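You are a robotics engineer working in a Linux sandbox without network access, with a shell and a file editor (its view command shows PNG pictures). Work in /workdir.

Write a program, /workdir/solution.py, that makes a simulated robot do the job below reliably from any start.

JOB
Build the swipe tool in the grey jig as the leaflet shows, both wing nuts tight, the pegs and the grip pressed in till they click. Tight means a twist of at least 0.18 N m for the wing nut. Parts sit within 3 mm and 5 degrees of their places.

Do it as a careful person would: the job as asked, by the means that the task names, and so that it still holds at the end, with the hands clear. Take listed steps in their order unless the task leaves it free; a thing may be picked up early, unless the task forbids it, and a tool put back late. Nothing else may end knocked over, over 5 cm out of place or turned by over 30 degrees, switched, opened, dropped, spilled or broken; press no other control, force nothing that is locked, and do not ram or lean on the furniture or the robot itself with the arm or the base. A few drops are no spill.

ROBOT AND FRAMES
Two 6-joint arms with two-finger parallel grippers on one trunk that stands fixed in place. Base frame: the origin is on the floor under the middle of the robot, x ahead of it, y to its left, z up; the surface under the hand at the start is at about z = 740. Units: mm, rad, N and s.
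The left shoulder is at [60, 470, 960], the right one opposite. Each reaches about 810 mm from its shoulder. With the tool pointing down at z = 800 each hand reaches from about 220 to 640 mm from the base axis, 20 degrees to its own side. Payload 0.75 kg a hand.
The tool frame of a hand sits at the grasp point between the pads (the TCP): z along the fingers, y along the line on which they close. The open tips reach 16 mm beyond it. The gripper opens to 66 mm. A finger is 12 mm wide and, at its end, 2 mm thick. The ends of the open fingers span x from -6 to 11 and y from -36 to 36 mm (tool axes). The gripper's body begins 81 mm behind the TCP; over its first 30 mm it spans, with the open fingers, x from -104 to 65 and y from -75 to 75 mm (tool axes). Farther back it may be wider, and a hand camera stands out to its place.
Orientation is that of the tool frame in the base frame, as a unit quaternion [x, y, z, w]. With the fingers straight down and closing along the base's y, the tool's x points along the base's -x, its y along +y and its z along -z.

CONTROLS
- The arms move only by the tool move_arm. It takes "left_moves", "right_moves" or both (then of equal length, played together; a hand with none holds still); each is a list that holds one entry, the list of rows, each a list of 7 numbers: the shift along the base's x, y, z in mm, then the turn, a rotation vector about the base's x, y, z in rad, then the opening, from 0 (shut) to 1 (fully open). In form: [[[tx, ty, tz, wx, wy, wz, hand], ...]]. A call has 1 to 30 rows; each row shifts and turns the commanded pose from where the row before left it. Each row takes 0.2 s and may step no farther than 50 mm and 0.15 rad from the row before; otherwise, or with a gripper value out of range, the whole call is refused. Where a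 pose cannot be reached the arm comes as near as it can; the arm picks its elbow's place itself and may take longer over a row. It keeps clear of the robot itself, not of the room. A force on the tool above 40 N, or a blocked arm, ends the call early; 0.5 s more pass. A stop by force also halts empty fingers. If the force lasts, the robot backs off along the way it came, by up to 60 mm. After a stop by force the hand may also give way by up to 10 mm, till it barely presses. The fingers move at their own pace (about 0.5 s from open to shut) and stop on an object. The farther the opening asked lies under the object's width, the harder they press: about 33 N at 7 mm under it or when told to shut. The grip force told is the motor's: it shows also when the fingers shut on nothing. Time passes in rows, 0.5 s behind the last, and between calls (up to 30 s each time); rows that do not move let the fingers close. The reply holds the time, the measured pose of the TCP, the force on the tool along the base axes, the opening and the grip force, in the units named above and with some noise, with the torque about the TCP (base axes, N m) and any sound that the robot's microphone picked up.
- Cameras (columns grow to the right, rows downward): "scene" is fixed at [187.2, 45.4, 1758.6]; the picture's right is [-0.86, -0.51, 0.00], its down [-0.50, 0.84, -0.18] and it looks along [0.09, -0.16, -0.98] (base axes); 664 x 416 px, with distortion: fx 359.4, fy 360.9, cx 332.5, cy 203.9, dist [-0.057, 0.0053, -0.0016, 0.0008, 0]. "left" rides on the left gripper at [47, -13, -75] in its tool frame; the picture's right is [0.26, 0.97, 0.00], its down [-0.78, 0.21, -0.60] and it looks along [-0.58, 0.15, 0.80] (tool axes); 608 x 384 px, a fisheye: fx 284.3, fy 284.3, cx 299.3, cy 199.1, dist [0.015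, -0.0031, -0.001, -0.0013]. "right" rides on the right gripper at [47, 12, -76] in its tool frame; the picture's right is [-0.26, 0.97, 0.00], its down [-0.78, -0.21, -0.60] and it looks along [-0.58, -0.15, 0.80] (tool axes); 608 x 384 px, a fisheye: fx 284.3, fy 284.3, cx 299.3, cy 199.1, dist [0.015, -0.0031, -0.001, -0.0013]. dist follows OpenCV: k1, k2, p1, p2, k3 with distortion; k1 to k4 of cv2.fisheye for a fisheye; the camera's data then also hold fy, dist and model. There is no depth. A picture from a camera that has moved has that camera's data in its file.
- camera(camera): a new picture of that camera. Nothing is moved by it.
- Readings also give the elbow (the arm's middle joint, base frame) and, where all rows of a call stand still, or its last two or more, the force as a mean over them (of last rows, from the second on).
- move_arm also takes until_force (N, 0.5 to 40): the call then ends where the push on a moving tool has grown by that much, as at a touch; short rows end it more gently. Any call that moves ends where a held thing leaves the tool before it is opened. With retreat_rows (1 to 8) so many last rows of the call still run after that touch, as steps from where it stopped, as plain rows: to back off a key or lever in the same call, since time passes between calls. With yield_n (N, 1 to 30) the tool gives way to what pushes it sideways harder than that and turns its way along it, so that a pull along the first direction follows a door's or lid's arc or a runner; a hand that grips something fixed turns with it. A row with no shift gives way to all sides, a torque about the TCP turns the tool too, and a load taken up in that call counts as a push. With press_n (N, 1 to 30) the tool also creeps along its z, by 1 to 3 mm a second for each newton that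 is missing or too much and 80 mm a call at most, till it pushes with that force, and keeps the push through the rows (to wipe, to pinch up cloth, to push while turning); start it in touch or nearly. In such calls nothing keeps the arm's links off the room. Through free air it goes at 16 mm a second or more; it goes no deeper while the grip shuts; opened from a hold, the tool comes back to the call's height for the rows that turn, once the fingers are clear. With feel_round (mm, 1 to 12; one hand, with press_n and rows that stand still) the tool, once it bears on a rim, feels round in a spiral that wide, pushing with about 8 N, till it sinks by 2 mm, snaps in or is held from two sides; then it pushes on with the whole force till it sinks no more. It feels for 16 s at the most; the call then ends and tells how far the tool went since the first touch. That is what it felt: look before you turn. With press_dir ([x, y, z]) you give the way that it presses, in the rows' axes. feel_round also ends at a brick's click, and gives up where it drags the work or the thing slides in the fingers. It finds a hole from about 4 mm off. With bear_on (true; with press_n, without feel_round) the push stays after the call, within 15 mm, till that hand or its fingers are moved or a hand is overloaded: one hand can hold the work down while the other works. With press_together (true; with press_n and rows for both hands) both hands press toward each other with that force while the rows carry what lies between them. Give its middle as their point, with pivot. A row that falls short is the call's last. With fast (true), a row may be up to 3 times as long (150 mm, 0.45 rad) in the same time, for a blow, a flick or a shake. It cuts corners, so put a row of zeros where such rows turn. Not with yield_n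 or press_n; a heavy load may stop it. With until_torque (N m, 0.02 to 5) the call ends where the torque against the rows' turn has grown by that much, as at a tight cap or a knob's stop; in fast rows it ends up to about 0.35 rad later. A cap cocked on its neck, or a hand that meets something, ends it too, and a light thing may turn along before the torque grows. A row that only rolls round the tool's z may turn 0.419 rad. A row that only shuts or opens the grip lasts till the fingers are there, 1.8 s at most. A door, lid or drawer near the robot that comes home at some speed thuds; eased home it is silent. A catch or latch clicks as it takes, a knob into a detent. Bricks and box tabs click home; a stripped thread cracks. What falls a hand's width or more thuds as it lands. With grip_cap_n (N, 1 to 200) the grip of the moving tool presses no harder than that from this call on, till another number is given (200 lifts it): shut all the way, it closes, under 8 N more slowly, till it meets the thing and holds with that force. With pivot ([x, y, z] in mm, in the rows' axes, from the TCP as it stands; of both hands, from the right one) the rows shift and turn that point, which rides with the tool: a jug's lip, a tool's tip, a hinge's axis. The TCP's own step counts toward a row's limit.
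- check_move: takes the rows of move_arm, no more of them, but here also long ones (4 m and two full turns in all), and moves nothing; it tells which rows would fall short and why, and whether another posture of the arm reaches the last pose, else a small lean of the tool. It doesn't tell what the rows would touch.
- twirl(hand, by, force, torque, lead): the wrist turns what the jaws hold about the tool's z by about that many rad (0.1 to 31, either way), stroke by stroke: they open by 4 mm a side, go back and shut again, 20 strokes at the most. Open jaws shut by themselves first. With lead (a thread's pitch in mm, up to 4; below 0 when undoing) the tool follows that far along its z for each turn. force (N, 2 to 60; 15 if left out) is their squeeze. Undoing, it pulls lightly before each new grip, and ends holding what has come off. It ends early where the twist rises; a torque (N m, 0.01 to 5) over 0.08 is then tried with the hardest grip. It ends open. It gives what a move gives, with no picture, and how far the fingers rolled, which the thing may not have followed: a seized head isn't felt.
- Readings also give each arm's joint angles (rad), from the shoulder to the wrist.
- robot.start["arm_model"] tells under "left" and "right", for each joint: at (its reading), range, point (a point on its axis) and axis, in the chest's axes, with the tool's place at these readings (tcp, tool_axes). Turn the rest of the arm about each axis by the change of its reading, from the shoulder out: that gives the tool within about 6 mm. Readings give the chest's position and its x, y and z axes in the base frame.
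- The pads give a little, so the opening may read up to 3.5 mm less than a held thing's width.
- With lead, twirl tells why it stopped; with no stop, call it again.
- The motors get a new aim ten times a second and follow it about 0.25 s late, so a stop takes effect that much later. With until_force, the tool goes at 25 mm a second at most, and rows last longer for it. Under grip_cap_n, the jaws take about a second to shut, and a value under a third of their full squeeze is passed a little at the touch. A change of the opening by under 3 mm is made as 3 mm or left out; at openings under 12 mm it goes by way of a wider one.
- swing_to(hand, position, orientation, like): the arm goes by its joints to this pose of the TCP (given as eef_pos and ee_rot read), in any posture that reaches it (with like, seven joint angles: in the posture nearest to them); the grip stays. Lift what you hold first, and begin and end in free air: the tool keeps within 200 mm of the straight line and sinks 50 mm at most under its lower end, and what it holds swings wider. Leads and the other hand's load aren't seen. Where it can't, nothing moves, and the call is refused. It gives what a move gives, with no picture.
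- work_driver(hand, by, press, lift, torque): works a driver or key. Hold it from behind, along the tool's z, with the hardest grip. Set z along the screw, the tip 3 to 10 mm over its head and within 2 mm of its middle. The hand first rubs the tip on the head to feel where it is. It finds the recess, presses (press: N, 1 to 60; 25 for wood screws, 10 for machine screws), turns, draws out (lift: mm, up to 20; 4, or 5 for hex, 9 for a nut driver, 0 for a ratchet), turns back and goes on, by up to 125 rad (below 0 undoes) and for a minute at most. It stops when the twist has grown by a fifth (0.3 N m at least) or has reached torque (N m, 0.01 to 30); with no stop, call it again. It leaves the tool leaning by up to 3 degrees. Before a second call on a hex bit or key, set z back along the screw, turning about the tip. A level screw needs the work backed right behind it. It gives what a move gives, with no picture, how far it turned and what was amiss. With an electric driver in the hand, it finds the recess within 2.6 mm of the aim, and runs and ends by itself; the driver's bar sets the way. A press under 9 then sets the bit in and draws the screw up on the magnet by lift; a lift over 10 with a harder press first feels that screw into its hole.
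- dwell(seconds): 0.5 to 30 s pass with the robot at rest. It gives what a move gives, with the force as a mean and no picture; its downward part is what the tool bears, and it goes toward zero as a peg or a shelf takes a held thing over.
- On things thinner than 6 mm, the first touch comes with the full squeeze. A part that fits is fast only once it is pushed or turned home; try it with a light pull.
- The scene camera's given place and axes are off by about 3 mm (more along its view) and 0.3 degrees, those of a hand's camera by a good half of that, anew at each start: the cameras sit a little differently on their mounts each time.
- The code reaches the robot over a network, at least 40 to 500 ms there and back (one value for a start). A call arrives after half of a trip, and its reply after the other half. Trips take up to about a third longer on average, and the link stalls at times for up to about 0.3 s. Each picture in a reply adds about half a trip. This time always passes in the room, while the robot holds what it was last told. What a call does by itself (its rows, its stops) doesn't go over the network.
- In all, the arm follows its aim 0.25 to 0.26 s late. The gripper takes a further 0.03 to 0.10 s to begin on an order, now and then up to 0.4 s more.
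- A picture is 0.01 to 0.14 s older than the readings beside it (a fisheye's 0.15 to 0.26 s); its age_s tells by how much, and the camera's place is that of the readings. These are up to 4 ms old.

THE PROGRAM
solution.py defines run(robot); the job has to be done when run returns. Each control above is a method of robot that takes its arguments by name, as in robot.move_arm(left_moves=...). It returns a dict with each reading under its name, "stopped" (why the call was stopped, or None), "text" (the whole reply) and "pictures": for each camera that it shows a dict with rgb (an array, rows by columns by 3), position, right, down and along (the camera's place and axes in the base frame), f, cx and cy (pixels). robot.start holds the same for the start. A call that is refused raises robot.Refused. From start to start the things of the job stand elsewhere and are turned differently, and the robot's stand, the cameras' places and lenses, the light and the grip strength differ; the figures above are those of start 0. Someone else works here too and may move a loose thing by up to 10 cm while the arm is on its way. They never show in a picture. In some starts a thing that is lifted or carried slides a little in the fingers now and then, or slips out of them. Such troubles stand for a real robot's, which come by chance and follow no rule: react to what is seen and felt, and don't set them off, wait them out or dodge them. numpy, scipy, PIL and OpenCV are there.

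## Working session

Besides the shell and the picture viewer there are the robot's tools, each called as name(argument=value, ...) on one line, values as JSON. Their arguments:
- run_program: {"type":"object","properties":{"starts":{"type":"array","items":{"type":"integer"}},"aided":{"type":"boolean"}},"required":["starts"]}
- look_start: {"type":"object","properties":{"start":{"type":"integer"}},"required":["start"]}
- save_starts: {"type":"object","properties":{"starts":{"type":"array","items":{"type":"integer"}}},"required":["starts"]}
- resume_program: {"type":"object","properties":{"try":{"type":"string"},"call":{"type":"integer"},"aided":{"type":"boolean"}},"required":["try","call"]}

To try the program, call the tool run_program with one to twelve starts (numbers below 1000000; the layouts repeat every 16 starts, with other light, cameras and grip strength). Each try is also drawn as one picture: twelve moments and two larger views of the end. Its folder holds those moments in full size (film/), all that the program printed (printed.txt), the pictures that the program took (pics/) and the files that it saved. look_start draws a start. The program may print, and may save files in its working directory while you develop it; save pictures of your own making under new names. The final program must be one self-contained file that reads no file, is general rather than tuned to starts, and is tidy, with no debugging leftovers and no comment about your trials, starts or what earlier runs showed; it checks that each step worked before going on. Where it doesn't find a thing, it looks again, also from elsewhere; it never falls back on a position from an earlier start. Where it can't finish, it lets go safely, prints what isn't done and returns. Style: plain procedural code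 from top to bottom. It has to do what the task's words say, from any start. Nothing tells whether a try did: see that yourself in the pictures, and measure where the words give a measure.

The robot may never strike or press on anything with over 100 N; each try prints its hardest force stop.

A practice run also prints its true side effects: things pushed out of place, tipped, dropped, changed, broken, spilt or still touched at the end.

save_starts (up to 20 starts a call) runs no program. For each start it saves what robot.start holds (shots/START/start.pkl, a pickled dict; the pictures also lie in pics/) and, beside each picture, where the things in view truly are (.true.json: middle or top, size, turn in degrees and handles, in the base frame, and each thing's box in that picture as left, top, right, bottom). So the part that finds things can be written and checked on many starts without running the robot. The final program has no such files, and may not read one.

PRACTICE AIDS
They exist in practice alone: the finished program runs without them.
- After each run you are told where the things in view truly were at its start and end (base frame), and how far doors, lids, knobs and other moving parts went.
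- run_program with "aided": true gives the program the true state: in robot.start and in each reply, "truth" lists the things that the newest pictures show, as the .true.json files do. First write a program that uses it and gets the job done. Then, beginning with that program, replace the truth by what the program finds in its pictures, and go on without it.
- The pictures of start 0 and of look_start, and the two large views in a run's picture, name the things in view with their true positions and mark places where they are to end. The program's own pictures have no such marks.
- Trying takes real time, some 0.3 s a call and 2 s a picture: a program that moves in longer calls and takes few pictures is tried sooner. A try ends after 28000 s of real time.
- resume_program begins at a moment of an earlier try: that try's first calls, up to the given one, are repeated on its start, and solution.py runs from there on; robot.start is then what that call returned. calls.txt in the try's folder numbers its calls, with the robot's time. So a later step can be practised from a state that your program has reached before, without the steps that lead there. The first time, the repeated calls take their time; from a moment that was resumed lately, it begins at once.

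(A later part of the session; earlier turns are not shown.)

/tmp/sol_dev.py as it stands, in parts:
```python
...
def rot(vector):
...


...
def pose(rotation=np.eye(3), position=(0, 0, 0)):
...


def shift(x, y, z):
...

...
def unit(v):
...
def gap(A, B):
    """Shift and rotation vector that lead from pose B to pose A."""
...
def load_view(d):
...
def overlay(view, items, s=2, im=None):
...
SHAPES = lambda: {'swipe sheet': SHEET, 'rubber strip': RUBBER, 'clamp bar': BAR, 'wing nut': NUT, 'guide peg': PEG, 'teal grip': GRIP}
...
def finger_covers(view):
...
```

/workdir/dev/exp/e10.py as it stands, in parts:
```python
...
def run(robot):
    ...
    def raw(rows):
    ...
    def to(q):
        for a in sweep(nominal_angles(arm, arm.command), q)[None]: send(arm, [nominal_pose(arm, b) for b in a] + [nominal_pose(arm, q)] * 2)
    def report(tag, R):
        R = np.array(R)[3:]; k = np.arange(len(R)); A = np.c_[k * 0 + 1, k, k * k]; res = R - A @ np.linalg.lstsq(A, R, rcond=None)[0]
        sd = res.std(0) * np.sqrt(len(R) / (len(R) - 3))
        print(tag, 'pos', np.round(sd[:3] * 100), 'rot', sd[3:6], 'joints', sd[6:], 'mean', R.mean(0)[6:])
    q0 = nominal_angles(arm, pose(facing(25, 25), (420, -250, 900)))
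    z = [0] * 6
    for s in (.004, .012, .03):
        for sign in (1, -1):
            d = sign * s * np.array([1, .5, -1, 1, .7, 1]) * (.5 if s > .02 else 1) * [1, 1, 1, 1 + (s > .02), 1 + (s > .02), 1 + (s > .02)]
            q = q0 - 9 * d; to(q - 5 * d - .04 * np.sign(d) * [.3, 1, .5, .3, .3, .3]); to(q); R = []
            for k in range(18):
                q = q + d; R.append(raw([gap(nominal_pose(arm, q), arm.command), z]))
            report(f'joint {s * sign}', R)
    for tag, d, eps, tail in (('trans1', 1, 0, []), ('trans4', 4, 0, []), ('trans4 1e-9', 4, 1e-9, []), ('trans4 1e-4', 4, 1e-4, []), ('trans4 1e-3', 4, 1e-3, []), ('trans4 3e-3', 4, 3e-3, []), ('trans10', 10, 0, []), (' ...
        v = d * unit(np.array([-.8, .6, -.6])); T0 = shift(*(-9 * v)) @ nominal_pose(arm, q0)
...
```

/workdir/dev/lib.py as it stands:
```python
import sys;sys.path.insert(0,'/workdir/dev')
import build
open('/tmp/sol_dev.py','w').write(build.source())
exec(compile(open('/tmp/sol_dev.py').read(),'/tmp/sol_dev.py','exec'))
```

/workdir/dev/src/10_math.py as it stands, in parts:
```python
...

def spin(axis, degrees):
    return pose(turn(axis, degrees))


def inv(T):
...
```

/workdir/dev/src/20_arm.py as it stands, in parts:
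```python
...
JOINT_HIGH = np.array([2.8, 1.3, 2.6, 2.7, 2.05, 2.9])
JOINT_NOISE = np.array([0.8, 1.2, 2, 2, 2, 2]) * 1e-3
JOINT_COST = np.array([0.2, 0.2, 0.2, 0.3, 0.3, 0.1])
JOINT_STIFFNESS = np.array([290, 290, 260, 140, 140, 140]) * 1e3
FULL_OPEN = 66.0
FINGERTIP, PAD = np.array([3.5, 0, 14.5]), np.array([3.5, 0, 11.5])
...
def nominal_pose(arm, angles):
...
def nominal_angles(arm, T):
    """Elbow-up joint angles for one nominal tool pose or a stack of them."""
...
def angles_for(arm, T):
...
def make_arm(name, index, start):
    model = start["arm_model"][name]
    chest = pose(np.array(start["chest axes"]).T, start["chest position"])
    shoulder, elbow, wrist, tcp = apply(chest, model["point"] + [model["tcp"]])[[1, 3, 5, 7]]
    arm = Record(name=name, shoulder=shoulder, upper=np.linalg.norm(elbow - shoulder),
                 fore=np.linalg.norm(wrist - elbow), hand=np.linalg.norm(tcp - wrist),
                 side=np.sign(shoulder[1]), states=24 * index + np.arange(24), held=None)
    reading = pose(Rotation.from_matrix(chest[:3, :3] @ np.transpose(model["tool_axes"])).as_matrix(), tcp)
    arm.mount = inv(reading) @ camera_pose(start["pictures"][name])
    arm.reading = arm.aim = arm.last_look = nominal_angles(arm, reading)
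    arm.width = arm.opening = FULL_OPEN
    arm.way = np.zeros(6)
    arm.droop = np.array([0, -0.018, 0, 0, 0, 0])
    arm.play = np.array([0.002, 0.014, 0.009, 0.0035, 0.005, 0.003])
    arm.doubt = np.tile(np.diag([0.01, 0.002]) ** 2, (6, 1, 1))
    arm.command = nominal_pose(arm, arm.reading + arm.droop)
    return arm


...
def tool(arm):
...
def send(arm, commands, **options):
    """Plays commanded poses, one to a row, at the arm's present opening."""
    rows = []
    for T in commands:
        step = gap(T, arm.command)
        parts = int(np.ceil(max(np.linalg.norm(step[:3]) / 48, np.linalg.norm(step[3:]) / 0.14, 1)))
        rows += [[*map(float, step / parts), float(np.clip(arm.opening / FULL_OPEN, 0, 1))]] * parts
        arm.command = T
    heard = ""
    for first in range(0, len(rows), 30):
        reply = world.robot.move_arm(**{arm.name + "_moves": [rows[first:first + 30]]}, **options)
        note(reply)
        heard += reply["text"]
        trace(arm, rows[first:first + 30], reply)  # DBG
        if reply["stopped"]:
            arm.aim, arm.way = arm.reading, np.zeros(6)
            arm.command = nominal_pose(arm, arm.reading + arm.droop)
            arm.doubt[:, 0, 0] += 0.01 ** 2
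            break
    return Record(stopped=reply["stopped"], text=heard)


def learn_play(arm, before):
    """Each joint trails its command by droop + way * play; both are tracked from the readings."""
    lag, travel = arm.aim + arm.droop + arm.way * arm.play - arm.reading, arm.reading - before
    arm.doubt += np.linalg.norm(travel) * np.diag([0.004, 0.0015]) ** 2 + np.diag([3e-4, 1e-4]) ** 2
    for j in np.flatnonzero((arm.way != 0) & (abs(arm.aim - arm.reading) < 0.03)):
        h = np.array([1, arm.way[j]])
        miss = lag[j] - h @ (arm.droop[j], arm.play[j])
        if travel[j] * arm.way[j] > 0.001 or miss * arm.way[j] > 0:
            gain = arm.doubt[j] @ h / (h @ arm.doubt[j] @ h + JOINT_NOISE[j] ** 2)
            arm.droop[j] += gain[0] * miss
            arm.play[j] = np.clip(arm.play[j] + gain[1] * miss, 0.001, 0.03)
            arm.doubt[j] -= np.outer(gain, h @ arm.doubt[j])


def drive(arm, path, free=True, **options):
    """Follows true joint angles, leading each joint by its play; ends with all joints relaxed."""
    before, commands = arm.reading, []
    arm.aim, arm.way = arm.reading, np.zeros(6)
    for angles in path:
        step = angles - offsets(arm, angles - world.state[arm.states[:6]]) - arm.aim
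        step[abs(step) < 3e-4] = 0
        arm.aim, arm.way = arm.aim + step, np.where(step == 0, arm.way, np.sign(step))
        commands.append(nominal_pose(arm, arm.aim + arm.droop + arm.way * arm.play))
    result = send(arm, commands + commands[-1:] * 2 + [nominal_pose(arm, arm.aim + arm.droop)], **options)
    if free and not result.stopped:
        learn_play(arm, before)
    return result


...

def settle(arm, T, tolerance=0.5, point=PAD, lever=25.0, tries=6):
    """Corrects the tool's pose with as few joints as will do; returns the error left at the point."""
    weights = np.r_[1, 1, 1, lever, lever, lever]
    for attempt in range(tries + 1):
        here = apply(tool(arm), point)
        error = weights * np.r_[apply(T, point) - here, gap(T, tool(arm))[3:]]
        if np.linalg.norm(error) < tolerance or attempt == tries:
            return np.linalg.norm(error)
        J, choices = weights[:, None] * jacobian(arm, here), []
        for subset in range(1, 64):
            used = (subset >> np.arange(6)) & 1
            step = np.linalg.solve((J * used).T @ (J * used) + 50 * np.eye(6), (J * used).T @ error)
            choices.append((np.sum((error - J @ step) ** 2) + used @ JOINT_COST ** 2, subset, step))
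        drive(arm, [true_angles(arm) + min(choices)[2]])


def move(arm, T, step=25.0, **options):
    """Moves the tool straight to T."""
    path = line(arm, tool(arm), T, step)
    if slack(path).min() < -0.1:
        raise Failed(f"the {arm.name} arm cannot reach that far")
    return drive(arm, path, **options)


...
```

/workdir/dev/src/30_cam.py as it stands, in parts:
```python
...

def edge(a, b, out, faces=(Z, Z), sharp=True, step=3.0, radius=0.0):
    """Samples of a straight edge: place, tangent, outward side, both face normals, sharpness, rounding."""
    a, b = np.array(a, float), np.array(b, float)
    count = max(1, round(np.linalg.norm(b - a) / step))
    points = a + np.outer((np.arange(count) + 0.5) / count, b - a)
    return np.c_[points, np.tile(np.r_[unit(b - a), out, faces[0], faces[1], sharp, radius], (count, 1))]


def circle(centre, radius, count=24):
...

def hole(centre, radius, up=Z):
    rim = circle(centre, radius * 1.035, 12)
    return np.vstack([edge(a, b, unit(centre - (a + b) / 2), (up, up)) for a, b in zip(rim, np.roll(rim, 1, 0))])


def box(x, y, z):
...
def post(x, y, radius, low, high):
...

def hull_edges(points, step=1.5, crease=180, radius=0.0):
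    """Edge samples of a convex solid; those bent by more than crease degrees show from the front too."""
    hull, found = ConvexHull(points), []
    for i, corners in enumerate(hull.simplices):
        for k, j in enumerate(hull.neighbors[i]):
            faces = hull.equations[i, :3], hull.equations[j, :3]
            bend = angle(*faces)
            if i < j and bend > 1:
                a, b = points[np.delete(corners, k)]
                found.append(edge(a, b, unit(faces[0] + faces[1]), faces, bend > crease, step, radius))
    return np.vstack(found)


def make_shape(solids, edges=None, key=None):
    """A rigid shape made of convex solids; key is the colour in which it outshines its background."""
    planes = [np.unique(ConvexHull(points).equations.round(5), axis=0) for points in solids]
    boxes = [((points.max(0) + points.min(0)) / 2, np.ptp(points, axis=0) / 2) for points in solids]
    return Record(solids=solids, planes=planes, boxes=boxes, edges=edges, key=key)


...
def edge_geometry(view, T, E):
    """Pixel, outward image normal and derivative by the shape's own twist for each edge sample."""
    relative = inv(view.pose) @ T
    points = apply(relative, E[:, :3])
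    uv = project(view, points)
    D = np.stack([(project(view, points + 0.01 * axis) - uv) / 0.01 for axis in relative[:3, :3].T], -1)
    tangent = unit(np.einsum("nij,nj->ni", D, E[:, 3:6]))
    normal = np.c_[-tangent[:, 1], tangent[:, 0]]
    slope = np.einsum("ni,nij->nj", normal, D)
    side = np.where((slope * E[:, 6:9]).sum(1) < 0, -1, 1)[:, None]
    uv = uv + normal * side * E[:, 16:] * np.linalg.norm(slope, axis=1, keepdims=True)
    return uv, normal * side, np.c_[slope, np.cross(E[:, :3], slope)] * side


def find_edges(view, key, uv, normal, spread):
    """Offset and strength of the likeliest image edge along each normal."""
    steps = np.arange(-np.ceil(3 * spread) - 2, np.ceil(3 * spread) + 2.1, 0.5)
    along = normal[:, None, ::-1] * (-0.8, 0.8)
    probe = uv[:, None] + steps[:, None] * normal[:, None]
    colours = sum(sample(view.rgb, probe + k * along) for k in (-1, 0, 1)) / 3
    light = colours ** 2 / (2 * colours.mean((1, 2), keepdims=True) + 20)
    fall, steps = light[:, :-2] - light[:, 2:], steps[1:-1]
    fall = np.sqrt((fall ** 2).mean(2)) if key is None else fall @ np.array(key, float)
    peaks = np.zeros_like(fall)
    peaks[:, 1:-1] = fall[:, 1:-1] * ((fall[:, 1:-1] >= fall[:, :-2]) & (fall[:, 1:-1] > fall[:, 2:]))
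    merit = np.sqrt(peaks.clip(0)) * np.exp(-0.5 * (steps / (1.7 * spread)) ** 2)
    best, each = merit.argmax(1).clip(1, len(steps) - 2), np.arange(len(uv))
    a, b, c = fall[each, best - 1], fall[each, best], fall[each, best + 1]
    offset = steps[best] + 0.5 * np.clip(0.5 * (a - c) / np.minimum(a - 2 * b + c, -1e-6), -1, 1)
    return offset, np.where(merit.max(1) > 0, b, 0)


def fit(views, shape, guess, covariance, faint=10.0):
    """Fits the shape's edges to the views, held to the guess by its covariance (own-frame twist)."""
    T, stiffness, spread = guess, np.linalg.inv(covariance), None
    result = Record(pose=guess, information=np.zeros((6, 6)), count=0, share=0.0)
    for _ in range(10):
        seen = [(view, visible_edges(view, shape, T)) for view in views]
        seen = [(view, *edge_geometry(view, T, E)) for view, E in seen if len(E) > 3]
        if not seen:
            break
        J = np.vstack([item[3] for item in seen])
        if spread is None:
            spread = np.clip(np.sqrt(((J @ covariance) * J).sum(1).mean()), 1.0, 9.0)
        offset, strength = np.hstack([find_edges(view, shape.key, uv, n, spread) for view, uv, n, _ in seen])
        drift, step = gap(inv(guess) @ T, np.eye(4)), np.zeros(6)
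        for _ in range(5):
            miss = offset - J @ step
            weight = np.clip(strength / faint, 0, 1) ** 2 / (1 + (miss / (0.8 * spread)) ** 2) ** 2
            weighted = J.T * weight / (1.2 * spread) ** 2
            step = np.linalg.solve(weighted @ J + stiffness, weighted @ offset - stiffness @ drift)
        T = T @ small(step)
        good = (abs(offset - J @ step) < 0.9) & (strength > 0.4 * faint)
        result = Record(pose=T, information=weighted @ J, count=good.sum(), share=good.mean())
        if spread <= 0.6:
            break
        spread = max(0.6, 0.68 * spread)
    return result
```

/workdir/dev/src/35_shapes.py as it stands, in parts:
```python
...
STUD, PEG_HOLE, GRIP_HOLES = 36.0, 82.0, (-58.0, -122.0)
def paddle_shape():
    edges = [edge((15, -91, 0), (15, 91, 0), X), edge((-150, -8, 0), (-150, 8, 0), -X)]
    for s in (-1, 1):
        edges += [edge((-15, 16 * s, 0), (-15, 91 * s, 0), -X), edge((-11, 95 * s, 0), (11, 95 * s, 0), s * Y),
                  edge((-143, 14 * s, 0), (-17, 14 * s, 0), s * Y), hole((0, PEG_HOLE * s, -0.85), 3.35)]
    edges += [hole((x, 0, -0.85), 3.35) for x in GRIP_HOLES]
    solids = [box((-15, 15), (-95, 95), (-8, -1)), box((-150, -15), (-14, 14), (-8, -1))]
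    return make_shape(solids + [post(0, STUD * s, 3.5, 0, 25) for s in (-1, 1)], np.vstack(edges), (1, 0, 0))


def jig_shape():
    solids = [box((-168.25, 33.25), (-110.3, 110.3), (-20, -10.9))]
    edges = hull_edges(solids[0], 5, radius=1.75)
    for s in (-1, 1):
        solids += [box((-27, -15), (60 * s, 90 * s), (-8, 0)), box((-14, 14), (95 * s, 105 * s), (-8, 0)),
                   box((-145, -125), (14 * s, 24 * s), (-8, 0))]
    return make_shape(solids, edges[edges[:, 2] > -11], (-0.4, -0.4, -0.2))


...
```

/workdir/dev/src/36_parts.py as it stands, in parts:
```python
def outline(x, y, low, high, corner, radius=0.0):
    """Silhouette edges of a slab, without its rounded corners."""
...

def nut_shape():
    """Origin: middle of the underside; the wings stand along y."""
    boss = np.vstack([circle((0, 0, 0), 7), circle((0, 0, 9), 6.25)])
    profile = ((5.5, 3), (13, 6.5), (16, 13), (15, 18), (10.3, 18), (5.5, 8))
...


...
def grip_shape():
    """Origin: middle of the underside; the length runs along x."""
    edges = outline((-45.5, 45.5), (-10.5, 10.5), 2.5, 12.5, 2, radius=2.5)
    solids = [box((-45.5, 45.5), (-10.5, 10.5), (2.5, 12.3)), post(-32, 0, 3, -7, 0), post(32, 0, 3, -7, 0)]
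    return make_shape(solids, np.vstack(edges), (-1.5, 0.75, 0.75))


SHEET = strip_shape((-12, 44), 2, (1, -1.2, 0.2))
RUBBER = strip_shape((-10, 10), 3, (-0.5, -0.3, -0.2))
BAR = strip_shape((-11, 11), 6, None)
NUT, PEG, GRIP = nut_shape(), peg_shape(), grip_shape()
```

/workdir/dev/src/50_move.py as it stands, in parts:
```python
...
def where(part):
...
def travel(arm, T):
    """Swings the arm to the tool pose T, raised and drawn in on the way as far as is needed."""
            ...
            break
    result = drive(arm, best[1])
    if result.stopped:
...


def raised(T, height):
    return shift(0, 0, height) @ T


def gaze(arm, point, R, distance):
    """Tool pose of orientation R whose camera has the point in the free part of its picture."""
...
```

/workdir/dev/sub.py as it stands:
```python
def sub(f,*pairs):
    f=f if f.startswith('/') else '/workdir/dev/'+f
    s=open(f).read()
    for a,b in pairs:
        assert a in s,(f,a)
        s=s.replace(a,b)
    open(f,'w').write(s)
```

run_program(starts=[0], aided=true)

```text
start 0: the program ran to its end; ended at 307 s after 91 calls; force stops 0; side effects: none; picture: runs/011_start0/film.png
truly, at the start (base frame, mm): swipe sheet middle [378.0, 221.0, 761.0], turned 2.0 degrees; rubber strip middle [380.0, 161.0, 761.0], turned 2.0 degrees; clamp bar middle [383.0, 108.0, 763.0], turned 2.0 degrees; wing nut middle [328.0, -292.0, 761.0], turned -179.0 degrees; wing nut middle [277.0, -307.0, 747.0], turned -32.0 degrees; guide peg middle [307.0, -197.0, 751.0], turned -95.0 degrees; guide peg middle [429.0, -197.0, 751.0], turned -105.0 degrees; teal grip middle [343.0, -410.0, 751.0], turned 0.0 degrees; parts block middle [390.0, -290.0, 750.0], turned -90.0 degrees; swipe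 paddle middle [378.0, -75.0, 768.0], turned -90.0 degrees; strip rest middle [380.0, 171.0, 750.0], turned -88.0 degrees; leaflet middle [719.0, -195.0, 873.0], turned -90.0 degrees
truly, at the end (base frame, mm): swipe sheet middle [378.0, 221.0, 761.0], turned 2.0 degrees; rubber strip middle [380.0, 161.0, 761.0], turned 2.0 degrees; clamp bar middle [383.0, 108.0, 763.0], turned 2.0 degrees; wing nut middle [328.0, -292.0, 761.0], turned -179.0 degrees; wing nut middle [277.0, -307.0, 747.0], turned -32.0 degrees; guide peg middle [307.0, -197.0, 751.0], turned -95.0 degrees; guide peg middle [429.0, -197.0, 751.0], turned -105.0 degrees; teal grip middle [343.0, -410.0, 751.0], turned 0.0 degrees; parts block middle [390.0, -290.0, 750.0], turned -90.0 degrees; swipe paddle middle [378.0, -75.0, 768.0], turned -90.0 degrees; leaflet middle [719.0, -195.0, 873.0], turned -90.0 degrees; strip rest middle [380.0, 171.0, 750.0], turned -88.0 degrees
[ 0.7  0.6 -2.4 -4.9  7.5  1.8] [ 0.1  0.2 -2.3 -5.9  7.5  0.8]
[0.04, 0, 0, 0, 0, 0] x60 -> extra [-2.2 -0.6  0.4 -1.  -0.   1. ]
[0.14, 0, 0, 0, 0, 0] x60 -> extra [-2.5 -0.5 -0.2 -1.   0.  -1. ]
[-0.46, 0, 0, 0, 0, 0] x60 -> extra [-2.5  1.1  0.   1.  -1.   1. ]
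[0, 0, 0.004, 0, 0, 0] x60 -> extra [ 0.2 -0.2  0.7 -1.  -1.  -0. ]
[0, 0, 0, 0, 0, 4e-05] x60 -> extra [ 0.3 -0.2 -0.1 -0.  -0.  -2.4]
[0, 0, 0, 0, 0, 0.0004] x60 -> extra [-0.2  0.7 -0.6 -2.2  3.8 -6. ]
[0, 0, 0, 0, 0, -0.0014] x60 -> extra [ 0.  -0.1 -0.2  4.4 -5.5  0. ]
[0, 0, 0, 0, 0, 0.0046] x60 -> extra [-0.5 -1.4  0.4 -2.4  3.5 -3.5]
calls [ 1.2  1.5 -0.4 -1.  -0.1  2. ]
calls [-0.2 -0.8  0.4  0.1 -1.   2. ]
calls [-0.5  0.4 -1.2 -0.2  2.   0. ]
dwell [ 0.4  0.1  0.9  0.   0.  -1. ]
dwell [ 0.3  0.2  0.4  0.2 -2.  -0. ]
dwell [-0.4 -0.1 -0.8  1.   0.1  0. ]
```

```bash
cd /workdir/dev; python3 - <<'E'
from sub import sub
sub('src/20_arm.py',("""        step = gap(T, arm.command)
        parts = int(np.ceil(max(np.linalg.norm(step[:3]) / 48, np.linalg.norm(step[3:]) / 0.14, 1)))
        rows += [[*map(float, step / parts), float(np.clip(arm.opening / FULL_OPEN, 0, 1))]] * parts
        arm.command = T
""","""        step = gap(T, arm.command)
        parts = int(np.ceil(max(np.linalg.norm(step[:3]) / 48, np.linalg.norm(step[3:]) / 0.14, 1)))
        step = np.r_[(step[:3] / parts).round(1), (step[3:] / parts).round(4)]
        rows += [[*map(float, step), float(np.clip(arm.opening / FULL_OPEN, 0, 1))]] * parts
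        arm.command = pose(rot(parts * step[3:]) @ arm.command[:3, :3], arm.command[:3, 3] + parts * step[:3])
"""))
s=open('exp/e10.py').read()
s=s[:s.index("    for s in (.004")]+'''    for tag, rows in (('t.17x6', [[-.1, .1, -.1, 0, 0, 0]] * 6), ('t.35x3', [[-.2, .2, -.2, 0, 0, 0]] * 3), ('t1', [[-.6, .6, -.6, 0, 0, 0]]), ('t1+.17', [[-.6, .6, -.6, 0, 0, 0], [-.1, .1, -.1, 0, 0, 0]]),
            ('t.17 r3', [[-.1, .1, -.1, 0, 0, .0003]] * 6), ('t.17 r10', [[-.1, .1, -.1, 0, 0, .001]] * 6), ('z.1', [[0, 0, -.1, 0, 0, 0]] * 10), ('z.3', [[0, 0, -.3, 0, 0, 0]] * 3), ('z1', [[0, 0, -1, 0, 0, 0]])):
        v = np.sum(rows, 0)[:3]; T0 = shift(*(-9 * v)) @ nominal_pose(arm, q0)
        to(nominal_angles(arm, shift(*(-30 * unit(v))) @ T0)); to(nominal_angles(arm, T0))
        R = [raw(rows + [z]) for k in range(18)]
        report(tag, R)
        if tag in ('z.1', 'z1'): print(np.array(R)[:, :3].T)
'''
open('exp/e12.py','w').write(s)
E
python3 build.py e12
```

```text
1048 lines
```

run_program(starts=[0,3], aided=true)

```text
start 0: the program ran to its end; ended at 307 s after 180 calls; force stops 0; side effects: none; picture: runs/012_start0/film.png
truly, at the start (base frame, mm): swipe sheet middle [378.0, 221.0, 761.0], turned 2.0 degrees; rubber strip middle [380.0, 161.0, 761.0], turned 2.0 degrees; clamp bar middle [383.0, 108.0, 763.0], turned 2.0 degrees; wing nut middle [328.0, -292.0, 761.0], turned -179.0 degrees; wing nut middle [277.0, -307.0, 747.0], turned -32.0 degrees; guide peg middle [307.0, -197.0, 751.0], turned -95.0 degrees; guide peg middle [429.0, -197.0, 751.0], turned -105.0 degrees; teal grip middle [343.0, -410.0, 751.0], turned 0.0 degrees; parts block middle [390.0, -290.0, 750.0], turned -90.0 degrees; swipe paddle middle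 [378.0, -75.0, 768.0], turned -90.0 degrees; strip rest middle [380.0, 171.0, 750.0], turned -88.0 degrees; leaflet middle [719.0, -195.0, 873.0], turned -90.0 degrees
truly, at the end (base frame, mm): swipe sheet middle [378.0, 221.0, 761.0], turned 2.0 degrees; rubber strip middle [380.0, 161.0, 761.0], turned 2.0 degrees; clamp bar middle [383.0, 108.0, 763.0], turned 2.0 degrees; wing nut middle [328.0, -292.0, 761.0], turned -179.0 degrees; wing nut middle [277.0, -307.0, 747.0], turned -32.0 degrees; guide peg middle [307.0, -197.0, 751.0], turned -95.0 degrees; guide peg middle [429.0, -197.0, 751.0], turned -105.0 degrees; teal grip middle [343.0, -410.0, 751.0], turned 0.0 degrees; parts block middle [390.0, -290.0, 750.0], turned -90.0 degrees; swipe paddle middle [378.0, -75.0, 768.0], turned -90.0 degrees; leaflet middle [719.0, -195.0, 873.0], turned -90.0 degrees; strip rest middle [380.0, 171.0, 750.0], turned -88.0 degrees
t.17x6 pos [24. 25. 19.] rot [1.  0.7 0.5] joints [1.1 0.5 0.7 1.7 1.3 2.3] mean [-0.3 12.2 -7.9 -5.4  8.5  7.6]
t.35x3 pos [32. 41. 36.] rot [1.1 1.3 0.9] joints [1.  0.6 1.1 1.4 1.7 1.9] mean [-0.1 13.9 -9.1 -4.6  9.7  7.2]
t1 pos [29. 28. 18.] rot [0.6 0.7 0.5] joints [1.1 0.5 1.2 1.5 1.5 2.3] mean [ 0.  14.1 -9.4 -3.8  9.1  6.1]
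t1+.17 pos [34. 29. 27.] rot [0.7 0.8 1.1] joints [1.1 0.5 1.2 2.  1.5 3. ] mean [-0.2 13.5 -8.2 -4.3  8.7  7. ]
t.17 r3 pos [39. 28. 22.] rot [1.1 1.9 1.9] joints [0.7 0.5 1.3 1.5 2.5 2.7] mean [-1.  15.3 -6.7 -2.8  6.2  1.5]
t.17 r10 pos [41. 26. 35.] rot [1.9 1.7 2.6] joints [1.2 0.6 1.7 5.5 2.3 6.5] mean [ -2.3  15.7  -6.8   3.6   5.8 -10.1]
z.1 pos [12. 12. 34.] rot [0.2 0.5 0.7] joints [0.3 0.7 0.8 0.7 1.3 1.2] mean [ 1.  10.5 -6.3 -0.7  6.  -7.4]
[[ 0.4  0.3  0.4  0.6  0.4  0.1  0.2  0.4  0.1  0.2  0.1  0.2  0.3  0.2  0.1  0.3  0.2  0.2]
 [ 0.1  0.3  0.1  0.5  0.4  0.4  0.6  0.5  0.4  0.6  0.5  0.4  0.7  0.4  0.5  0.3  0.5  0.7]
 [-2.8 -2.5 -3.  -2.4 -3.  -2.9 -3.5 -3.  -3.2 -2.8 -2.4 -2.8 -2.8 -2.5 -2.5 -2.7 -3.1 -3.1]]
z.3 pos [16. 14. 32.] rot [0.2 0.5 0.5] joints [0.4 0.7 0.8 0.9 1.3 1.4] mean [ 1.5 10.8 -6.8 -1.2  6.  -6.7]
z1 pos [27. 23. 22.] rot [1.1 0.8 0.7] joints [0.4 1.1 1.4 1.5 1.8 2. ] mean [ -1.5  11.6  -9.2  12.7   9.2 -20.6]
[[-0.1  0.3  0.2  0.2  0.1  0.1 -0.1  0.3  0.8  0.6  1.   0.4  0.2  0.3  0.2  0.4  0.5  0.1]
 [ 0.6  0.9  0.9  0.8  0.6  0.7  0.6  0.7  1.1  1.   1.4  1.   0.7  0.7  0.7  1.   1.1  0.7]
 [-2.6 -2.5 -2.5 -2.9 -2.6 -3.  -2.7 -2.6 -3.1 -2.4 -2.6 -2.7 -2.6 -3.  -2.5 -2.9 -2.6 -2.9]]

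start 3: the program ran to its end; ended at 333 s after 180 calls; force stops 0; side effects: none; picture: runs/012_start3/film.png
truly, at the start (base frame, mm): swipe sheet middle [483.0, 240.0, 761.0], turned 4.0 degrees; rubber strip middle [488.0, 180.0, 761.0], turned 4.0 degrees; clamp bar middle [492.0, 127.0, 763.0], turned 4.0 degrees; wing nut middle [322.0, -236.0, 747.0], turned -84.0 degrees; wing nut middle [425.0, -373.0, 747.0], turned -155.0 degrees; guide peg middle [597.0, -205.0, 747.0], turned -14.0 degrees; guide peg middle [296.0, -293.0, 747.0], turned -52.0 degrees; teal grip middle [293.0, -75.0, 751.0], turned 165.0 degrees; swipe paddle middle [428.0, -25.0, 768.0], turned -90.0 degrees; strip rest middle [487.0, 190.0, 750.0], turned -86.0 degrees; parts block middle [440.0, -240.0, 750.0], turned -90.0 degrees; leaflet middle [704.0, 46.0, 873.0], turned -87.0 degrees
truly, at the end (base frame, mm): swipe sheet middle [483.0, 240.0, 761.0], turned 4.0 degrees; rubber strip middle [488.0, 180.0, 761.0], turned 4.0 degrees; clamp bar middle [492.0, 127.0, 763.0], turned 4.0 degrees; wing nut middle [322.0, -236.0, 747.0], turned -84.0 degrees; wing nut middle [425.0, -373.0, 747.0], turned -155.0 degrees; guide peg middle [597.0, -205.0, 747.0], turned -14.0 degrees; guide peg middle [296.0, -293.0, 747.0], turned -52.0 degrees; teal grip middle [293.0, -75.0, 751.0], turned 165.0 degrees; parts block middle [440.0, -240.0, 750.0], turned -90.0 degrees; swipe paddle middle [428.0, -25.0, 768.0], turned -90.0 degrees; strip rest middle [487.0, 190.0, 750.0], turned -86.0 degrees; leaflet middle [704.0, 46.0, 873.0], turned -87.0 degrees; teal t-shirt middle [453.0, -670.0, 770.0], its own corners (two of the hem, then the upper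 outer ends) [[376.0, -649.0, 742.0], [442.0, -699.0, 745.0], [441.0, -756.0, 741.0], [398.0, -581.0, 741.0]], the middle of its top edge [552.0, -695.0, 749.0], 17% lying open
t.17x6 pos [34. 37. 15.] rot [0.7 1.4 0.7] joints [1.1 0.5 0.9 1.7 1.8 2.3] mean [-2.  12.5 -6.5 -3.1  5.5  2.8]
t.35x3 pos [17. 26. 15.] rot [0.9 0.6 0.6] joints [0.8 0.3 1.  1.8 1.4 2. ] mean [-2.3 15.3 -7.3 -3.   6.2  2.6]
t1 pos [24. 39. 18.] rot [0.7 1.1 0.8] joints [1.5 0.4 0.8 2.  1.7 3.4] mean [-2.7 13.7 -6.9 -2.3  5.6  1. ]
t1+.17 pos [26. 39. 23.] rot [0.8 1.1 0.7] joints [1.2 0.6 1.1 2.3 1.1 2.8] mean [-1.3 14.5 -7.9 -3.6  7.   4. ]
t.17 r3 pos [28. 49. 27.] rot [1.2 1.9 2.2] joints [1.2 0.3 1.3 3.3 2.4 4.2] mean [-2.2 15.2 -7.3 -2.   5.9 -1.1]
t.17 r10 pos [65. 59. 41.] rot [2.2 2.  2.3] joints [1.6 1.3 2.6 4.6 3.  4.6] mean [ -3.6  14.7  -6.7   8.6   5.9 -16.7]
z.1 pos [27. 19. 28.] rot [0.7 1.3 0.8] joints [0.3 0.9 0.9 1.2 1.5 1.7] mean [ -1.3  10.8  -4.3   4.4   2.6 -12.9]
[[ 0.8  0.7  0.9  0.4  0.5  0.4 -0.1  0.1  0.5  0.7  0.8  0.3  0.1  0.2 -0.1  0.2  0.3  0.4]
 [-0.  -0.   0.1 -0.1 -0.  -0.1 -0.4 -0.2 -0.   0.1  0.4  0.1 -0.1 -0.1 -0.   0.3  0.3  0.5]
 [-3.6 -3.  -3.5 -3.3 -2.9 -3.6 -3.9 -3.4 -3.6 -3.7 -3.6 -3.1 -3.3 -3.8 -3.8 -3.3 -3.4 -3.1]]
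z.3 pos [23. 17. 31.] rot [0.6 1.  0.7] joints [0.5 0.7 1.3 1.7 1.6 2. ] mean [  0.5  10.1  -5.7   6.2   3.6 -15.4]
z1 pos [26. 18. 29.] rot [0.9 0.7 0.7] joints [0.4 1.3 1.  1.3 1.5 1.7] mean [ -0.   11.4  -6.5   6.    2.4 -15.5]
[[ 0.4  0.8  0.5  0.7  0.3  0.6  0.2  0.3  0.8  0.9  0.8  0.7  0.8  1.1  0.9  0.5  0.3  0.2]
 [ 1.   1.1  0.9  1.3  1.   1.   0.9  0.9  0.9  1.3  1.2  1.1  1.   1.3  1.3  1.2  1.   0.9]
 [-2.8 -3.3 -3.  -3.5 -3.  -3.3 -3.2 -2.7 -2.8 -3.3 -3.3 -2.7 -2.6 -3.  -3.  -3.1 -2.4 -2.4]]
```

```bash
cd /workdir; rm -f /tmp/m.png; python3 dev/show.py 009 12,40,53 5 300 "(10,-20,5)"; ls runs/009_start0/film
```

```text
00_0s.png
01_24s.png
02_51s.png
03_80s.png
04_106s.png
05_135s.png
06_175s.png
07_214s.png
08_252s.png
09_311s.png
10_354s.png
11_386s.png
```

View /tmp/m.png

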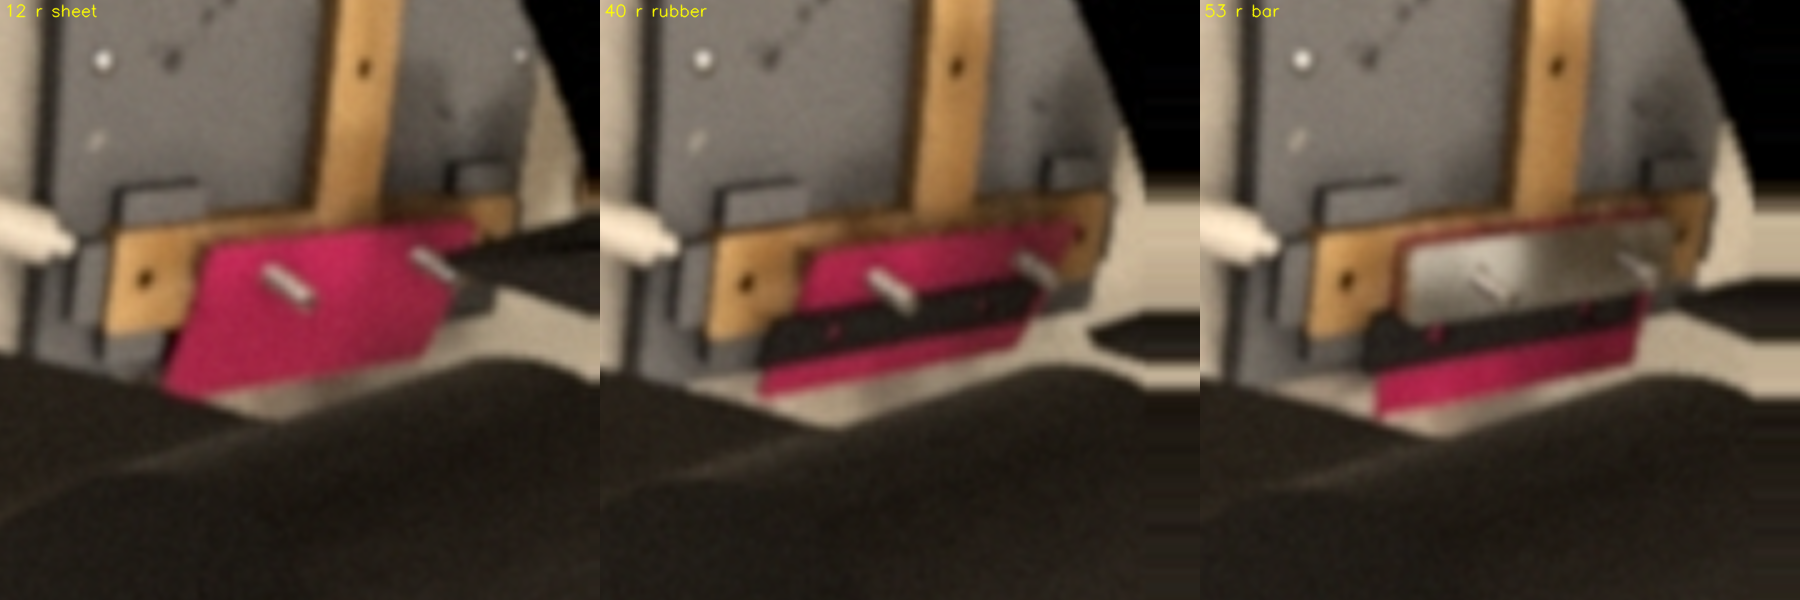

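View /workdir/runs/009_start0/film.png

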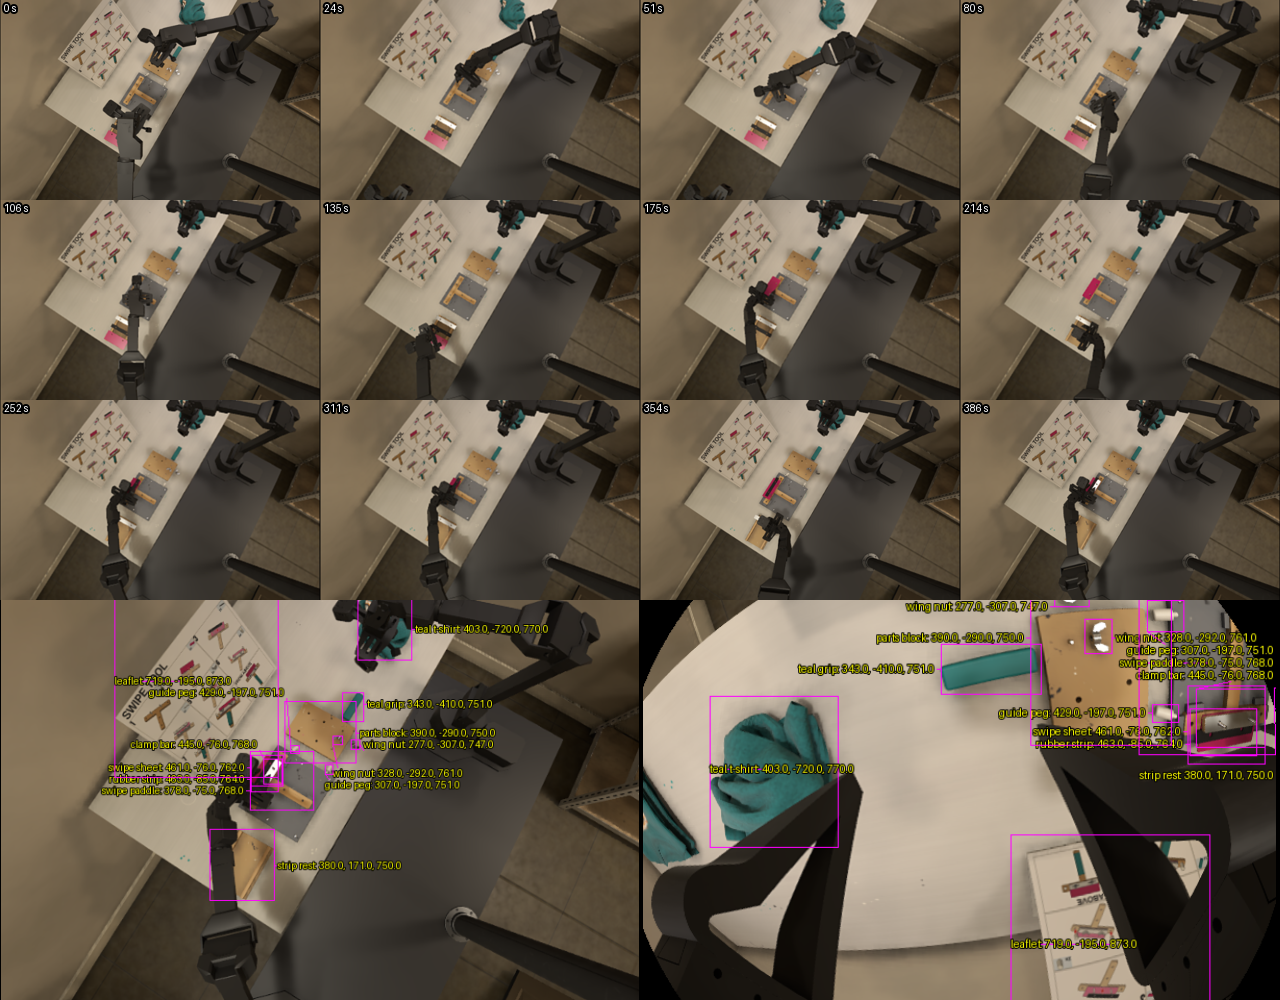

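```bash
cd /workdir/dev; python3 - <<'E'
from sub import sub
s=open('src/20_arm.py').read()
i=s.index('def settle'); j=s.index('def move')
s=s[:i]+'''def land(arm, T, point=PAD, tolerance=0.5, tries=5):
    """Comes down to T along one short way, so that the joints' play repeats and can be aimed off."""
    back = angles_for(arm, raised(T, 7)) - angles_for(arm, T)
    back = np.where(back < 0, -1, 1) * np.maximum(abs(back), BACK_OFF)
    target = T @ shift(*point)
    for _ in range(tries):
        aim = pose(rot(arm.bias[3:]) @ T[:3, :3], target[:3, 3] + arm.bias[:3]) @ shift(*-point)
        drive(arm, angles_for(arm, aim) + np.outer((1, 0.5, 0), back), learn=False)
        miss = gap(target, tool(arm) @ shift(*point))
        arm.bias = np.clip(arm.bias + 0.75 * miss, -BIAS_LIMIT, BIAS_LIMIT)
        error = np.linalg.norm(miss * (1, 1, 0.5, 15, 15, 25))
        if error < tolerance:
            break
    return error


def sink(arm, depth, step=2.0):
    """Lowers the command straight down from a landing; returns how far the tool followed."""
    before, rows = tool(arm), int(np.ceil(abs(depth) / step))
    send(arm, [raised(arm.command, -depth * (k + 1) / rows) for k in range(rows)] + [raised(arm.command, -depth)])
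    return before[2, 3] - tool(arm)[2, 3]


'''+s[j:]
open('src/20_arm.py','w').write(s)
sub('src/20_arm.py',
("JOINT_NOISE = np.array([0.8, 1.2, 2, 2, 2, 2]) * 1e-3\nJOINT_COST = np.array([0.2, 0.2, 0.2, 0.3, 0.3, 0.1])","JOINT_NOISE = np.array([1.8, 1.8, 3, 6, 4, 7]) * 1e-3\nBACK_OFF = np.array([4, 8, 6, 10, 8, 10]) * 1e-3\nBIAS_LIMIT = np.array([8, 8, 10, 0.04, 0.04, 0.04])"),
("    for j in np.flatnonzero((arm.way != 0) & (abs(arm.aim - arm.reading) < 0.03)):","    for j in np.flatnonzero((travel * arm.way > 0.015) & (abs(arm.aim - arm.reading) < 0.04)):"),
("""        if travel[j] * arm.way[j] > 0.001 or miss * arm.way[j] > 0:
            gain = arm.doubt[j] @ h / (h @ arm.doubt[j] @ h + JOINT_NOISE[j] ** 2)
            arm.droop[j] += gain[0] * miss
            arm.play[j] = np.clip(arm.play[j] + gain[1] * miss, 0.001, 0.03)
            arm.doubt[j] -= np.outer(gain, h @ arm.doubt[j])
""","""        gain = arm.doubt[j] @ h / (h @ arm.doubt[j] @ h + JOINT_NOISE[j] ** 2)
        arm.droop[j] += gain[0] * miss
        arm.play[j] = np.clip(arm.play[j] + gain[1] * miss, 0.001, 0.03)
        arm.doubt[j] -= np.outer(gain, h @ arm.doubt[j])
"""),
("np.linalg.norm(travel) * np.diag([0.004, 0.0015]) ** 2 + np.diag([3e-4, 1e-4]) ** 2","np.linalg.norm(travel) * np.diag([0.003, 0.0003]) ** 2"),
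("def drive(arm, path, free=True, **options):","def drive(arm, path, learn=True, **options):"),
("; ends with all joints relaxed."," in the way that it turns."),
("commands + commands[-1:] * 2 + [nominal_pose(arm, arm.aim + arm.droop)]","commands + commands[-1:]"),
("if free and not","if learn and not"),
("np.array([0.002, 0.014, 0.009, 0.0035, 0.005, 0.003])","np.array([2.7, 11, 8.3, 2.5, 4.5, 2]) * 1e-3"),
("    arm.way = np.zeros(6)\n    arm.droop","    arm.way, arm.bias = np.zeros(6), np.zeros(6)\n    arm.droop"),
("np.diag([0.01, 0.002]) ** 2","np.diag([0.005, 0.0012]) ** 2"))
sub('src/50_move.py',("def raised(T, height):\n    return shift(0, 0, height) @ T\n\n\n",""),("    result = drive(arm, best[1])","    arm.bias = np.zeros(6)\n    result = drive(arm, best[1])"))
sub('src/10_math.py',("def spin(","def raised(T, height):\n    return shift(0, 0, height) @ T\n\n\ndef spin("))
# per-edge colour key: holes are found by contrast alone
sub('src/30_cam.py',
("def edge(a, b, out, faces=(Z, Z), sharp=True, step=3.0, radius=0.0):\n    \"\"\"Samples of a straight edge: place, tangent, outward side, both face normals, sharpness, rounding.\"\"\"",
 "def edge(a, b, out, faces=(Z, Z), sharp=True, step=3.0, radius=0.0, key=(0, 0, 0)):\n    \"\"\"Samples of a straight edge: place, tangent, outward side, both face normals, sharpness, rounding,\n    and the colour in which the inner side outshines the outer (zero if unknown).\"\"\""),
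("faces[1], sharp, radius], (count, 1))","faces[1], sharp, radius, key], (count, 1))"),
("def hole(centre, radius, up=Z):\n    rim = circle(centre, radius * 1.035, 12)\n    return np.vstack([edge(a, b, unit(centre - (a + b) / 2), (up, up)) for","def hole(centre, radius, key=(0, 0, 0)):\n    rim = circle(centre, radius * 1.02, 16)\n    return np.vstack([edge(a, b, unit(centre - (a + b) / 2), key=key) for"),
("def hull_edges(points, step=1.5, crease=180, radius=0.0):","def hull_edges(points, step=1.5, crease=180, radius=0.0, key=(0, 0, 0)):"),
("bend > crease, step, radius))","bend > crease, step, radius, key))"),
("def make_shape(solids, edges=None, key=None):\n    \"\"\"A rigid shape made of convex solids; key is the colour in which it outshines its background.\"\"\"","def make_shape(solids, edges=None):\n    \"\"\"A rigid shape made of convex solids.\"\"\""),
("edges=edges, key=key)","edges=edges)"),
("E[:, 16:] *","E[:, 16:17] *"),
("fall = np.sqrt((fall ** 2).mean(2)) if key is None else fall @ np.array(key, float)","fall = np.where(key.any(1)[:, None], np.einsum(\"nsc,nc->ns\", fall, key), np.sqrt((fall ** 2).mean(2)))"),
("seen = [(view, *edge_geometry(view, T, E)) for view, E in seen if len(E) > 3]","seen = [(view, *edge_geometry(view, T, E), E[:, 17:]) for view, E in seen if len(E) > 3]"),
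("find_edges(view, shape.key, uv, n, spread) for view, uv, n, _ in seen","find_edges(view, key, uv, n, spread) for view, uv, n, _, key in seen"))
sub('src/35_shapes.py',("return make_shape(solids + [post(0, STUD * s, 3.5, 0, 25) for s in (-1, 1)], np.vstack(edges), (1, 0, 0))","edges = np.vstack(edges)\n    edges[:, 17] = 1\n    return make_shape(solids + [post(0, STUD * s, 3.5, 0, 25) for s in (-1, 1)], edges)"),
("radius=1.75)","radius=1.75, key=(-0.4, -0.4, -0.2))"),(", (-0.4, -0.4, -0.2))\n",")\n"))
s=open('src/36_parts.py').read()
i=s.index('def nut_shape')
s='''def rounded(x, y, z, corner):
    """Points of a slab with rounded upright corners."""
    centres = box((x[0] + corner, x[1] - corner), (y[0] + corner, y[1] - corner), z)
    return np.vstack([circle(centre, corner * 1.01, 16) for centre in centres])


def strip_shape(x, thickness, key, crease=180):
    """Origin: on the underside, midway between the holes; the length runs along y."""
    edges = [hull_edges(rounded(x, (-65, 65), (0, thickness), 3), 2.5, crease, key=key)]
    edges += [hole((0, STUD * s, thickness), 3.45) for s in (-1, 1)]
    return make_shape([box((x[0] + 0.9, x[1] - 0.9), (-64.1, 64.1), (0, thickness))], np.vstack(edges))


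'''+s[i:]
s=s.replace("""    edges = outline((-45.5, 45.5), (-10.5, 10.5), 2.5, 12.5, 2, radius=2.5)
    solids = [box((-45.5, 45.5), (-10.5, 10.5), (2.5, 12.3)), post(-32, 0, 3, -7, 0), post(32, 0, 3, -7, 0)]
    return make_shape(solids, np.vstack(edges), (-1.5, 0.75, 0.75))""","""    solids = [box((-45, 45), (-10, 10), (3, 12)), post(-32, 0, 3, -7, 0), post(32, 0, 3, -7, 0)]
    return make_shape(solids, hull_edges(solids[0], 2.5, radius=3, key=(-1.5, 0.75, 0.75)))""")
s=s.replace("(-0.5, -0.3, -0.2)","(-1, 0, 0)").replace("6, None)","6, (0, 0, 0), 70)")
open('src/36_parts.py','w').write(s)
E
cat > t3.py <<'E'
exec(open('/workdir/dev/lib.py').read())
L=pickle.load(open('/workdir/runs/009_start0/log.pkl','rb'));V=L['views']
ims=[]
for ks in ((4,5,6,7),(17,18,19,20,21,23,24,26,27),(45,46,47,48)):
    n,T=V[ks[0]]['fits'][0]; H=inv(V[ks[0]]['tool'])@T; sh=SHAPES()[n]
    for k in ks:
        v=load_view(V[k]); v.covers=finger_covers(v)
        f=fit([v],sh,v.tool@H,np.diag([.7,1.5,1.5,.03,.03,.015])**2)
        print(k,n,f.count,round(f.share,2),gap(inv(v.tool@H)@f.pose,np.eye(4))*[1,1,1,57,57,57])
        if k in (6,19,47):
            v.rgb=255*(v.rgb/255)**.6
            ims.append(overlay(v,[(sh,f.pose)],3)[:660,480:1540] if k==6 else overlay(v,[(sh,f.pose)],3)[:660,620:1340])
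cv2.imwrite('/tmp/m.png',np.hstack(ims))
E
rm -f /tmp/m.png; python3 t3.py
```

```text
4 swipe sheet 143 0.84 [-0.01 -0.01 -0.02 -0.02 -0.03  0.03]
5 swipe sheet 146 0.86 [-0.04  0.   -0.13 -0.03 -0.37  0.25]
6 swipe sheet 147 0.86 [-0.15 -0.42 -0.17 -0.06 -0.49  0.19]
7 swipe sheet 141 0.83 [-0.16 -0.5  -0.15 -0.11 -0.49  0.18]
17 rubber strip 103 0.92 [-0.01  0.12  0.03  0.02 -0.14  0.02]
18 rubber strip 101 0.89 [-0.07  0.32  0.18  0.13  0.18  0.12]
19 rubber strip 105 0.93 [-0.    0.22  0.15  0.06  0.56  0.04]
20 rubber strip 103 0.91 [-0.01  0.21  0.16  0.05  0.39  0.06]
21 rubber strip 107 0.93 [0.   0.18 0.17 0.81 0.39 0.14]
23 rubber strip 107 0.93 [-0.    0.21  0.19  0.82  0.53  0.14]
24 rubber strip 107 0.93 [-0.01  0.21  0.2   0.71  0.28  0.16]
26 rubber strip 106 0.91 [-0.02  0.21  0.2   0.72  0.37  0.16]
27 rubber strip 105 0.9 [-0.03  0.22  0.26  1.12  0.11  0.23]
45 clamp bar 142 0.89 [-0.02  0.12  0.07  0.03  0.32 -0.  ]
46 clamp bar 139 0.87 [ 0.09 -0.04 -0.07 -0.11  0.49 -0.17]
47 clamp bar 135 0.85 [-0.05  0.21  0.09  0.03  0.73 -0.07]
48 clamp bar 135 0.85 [-0.08  0.24  0.11  0.02  0.37 -0.12]
```

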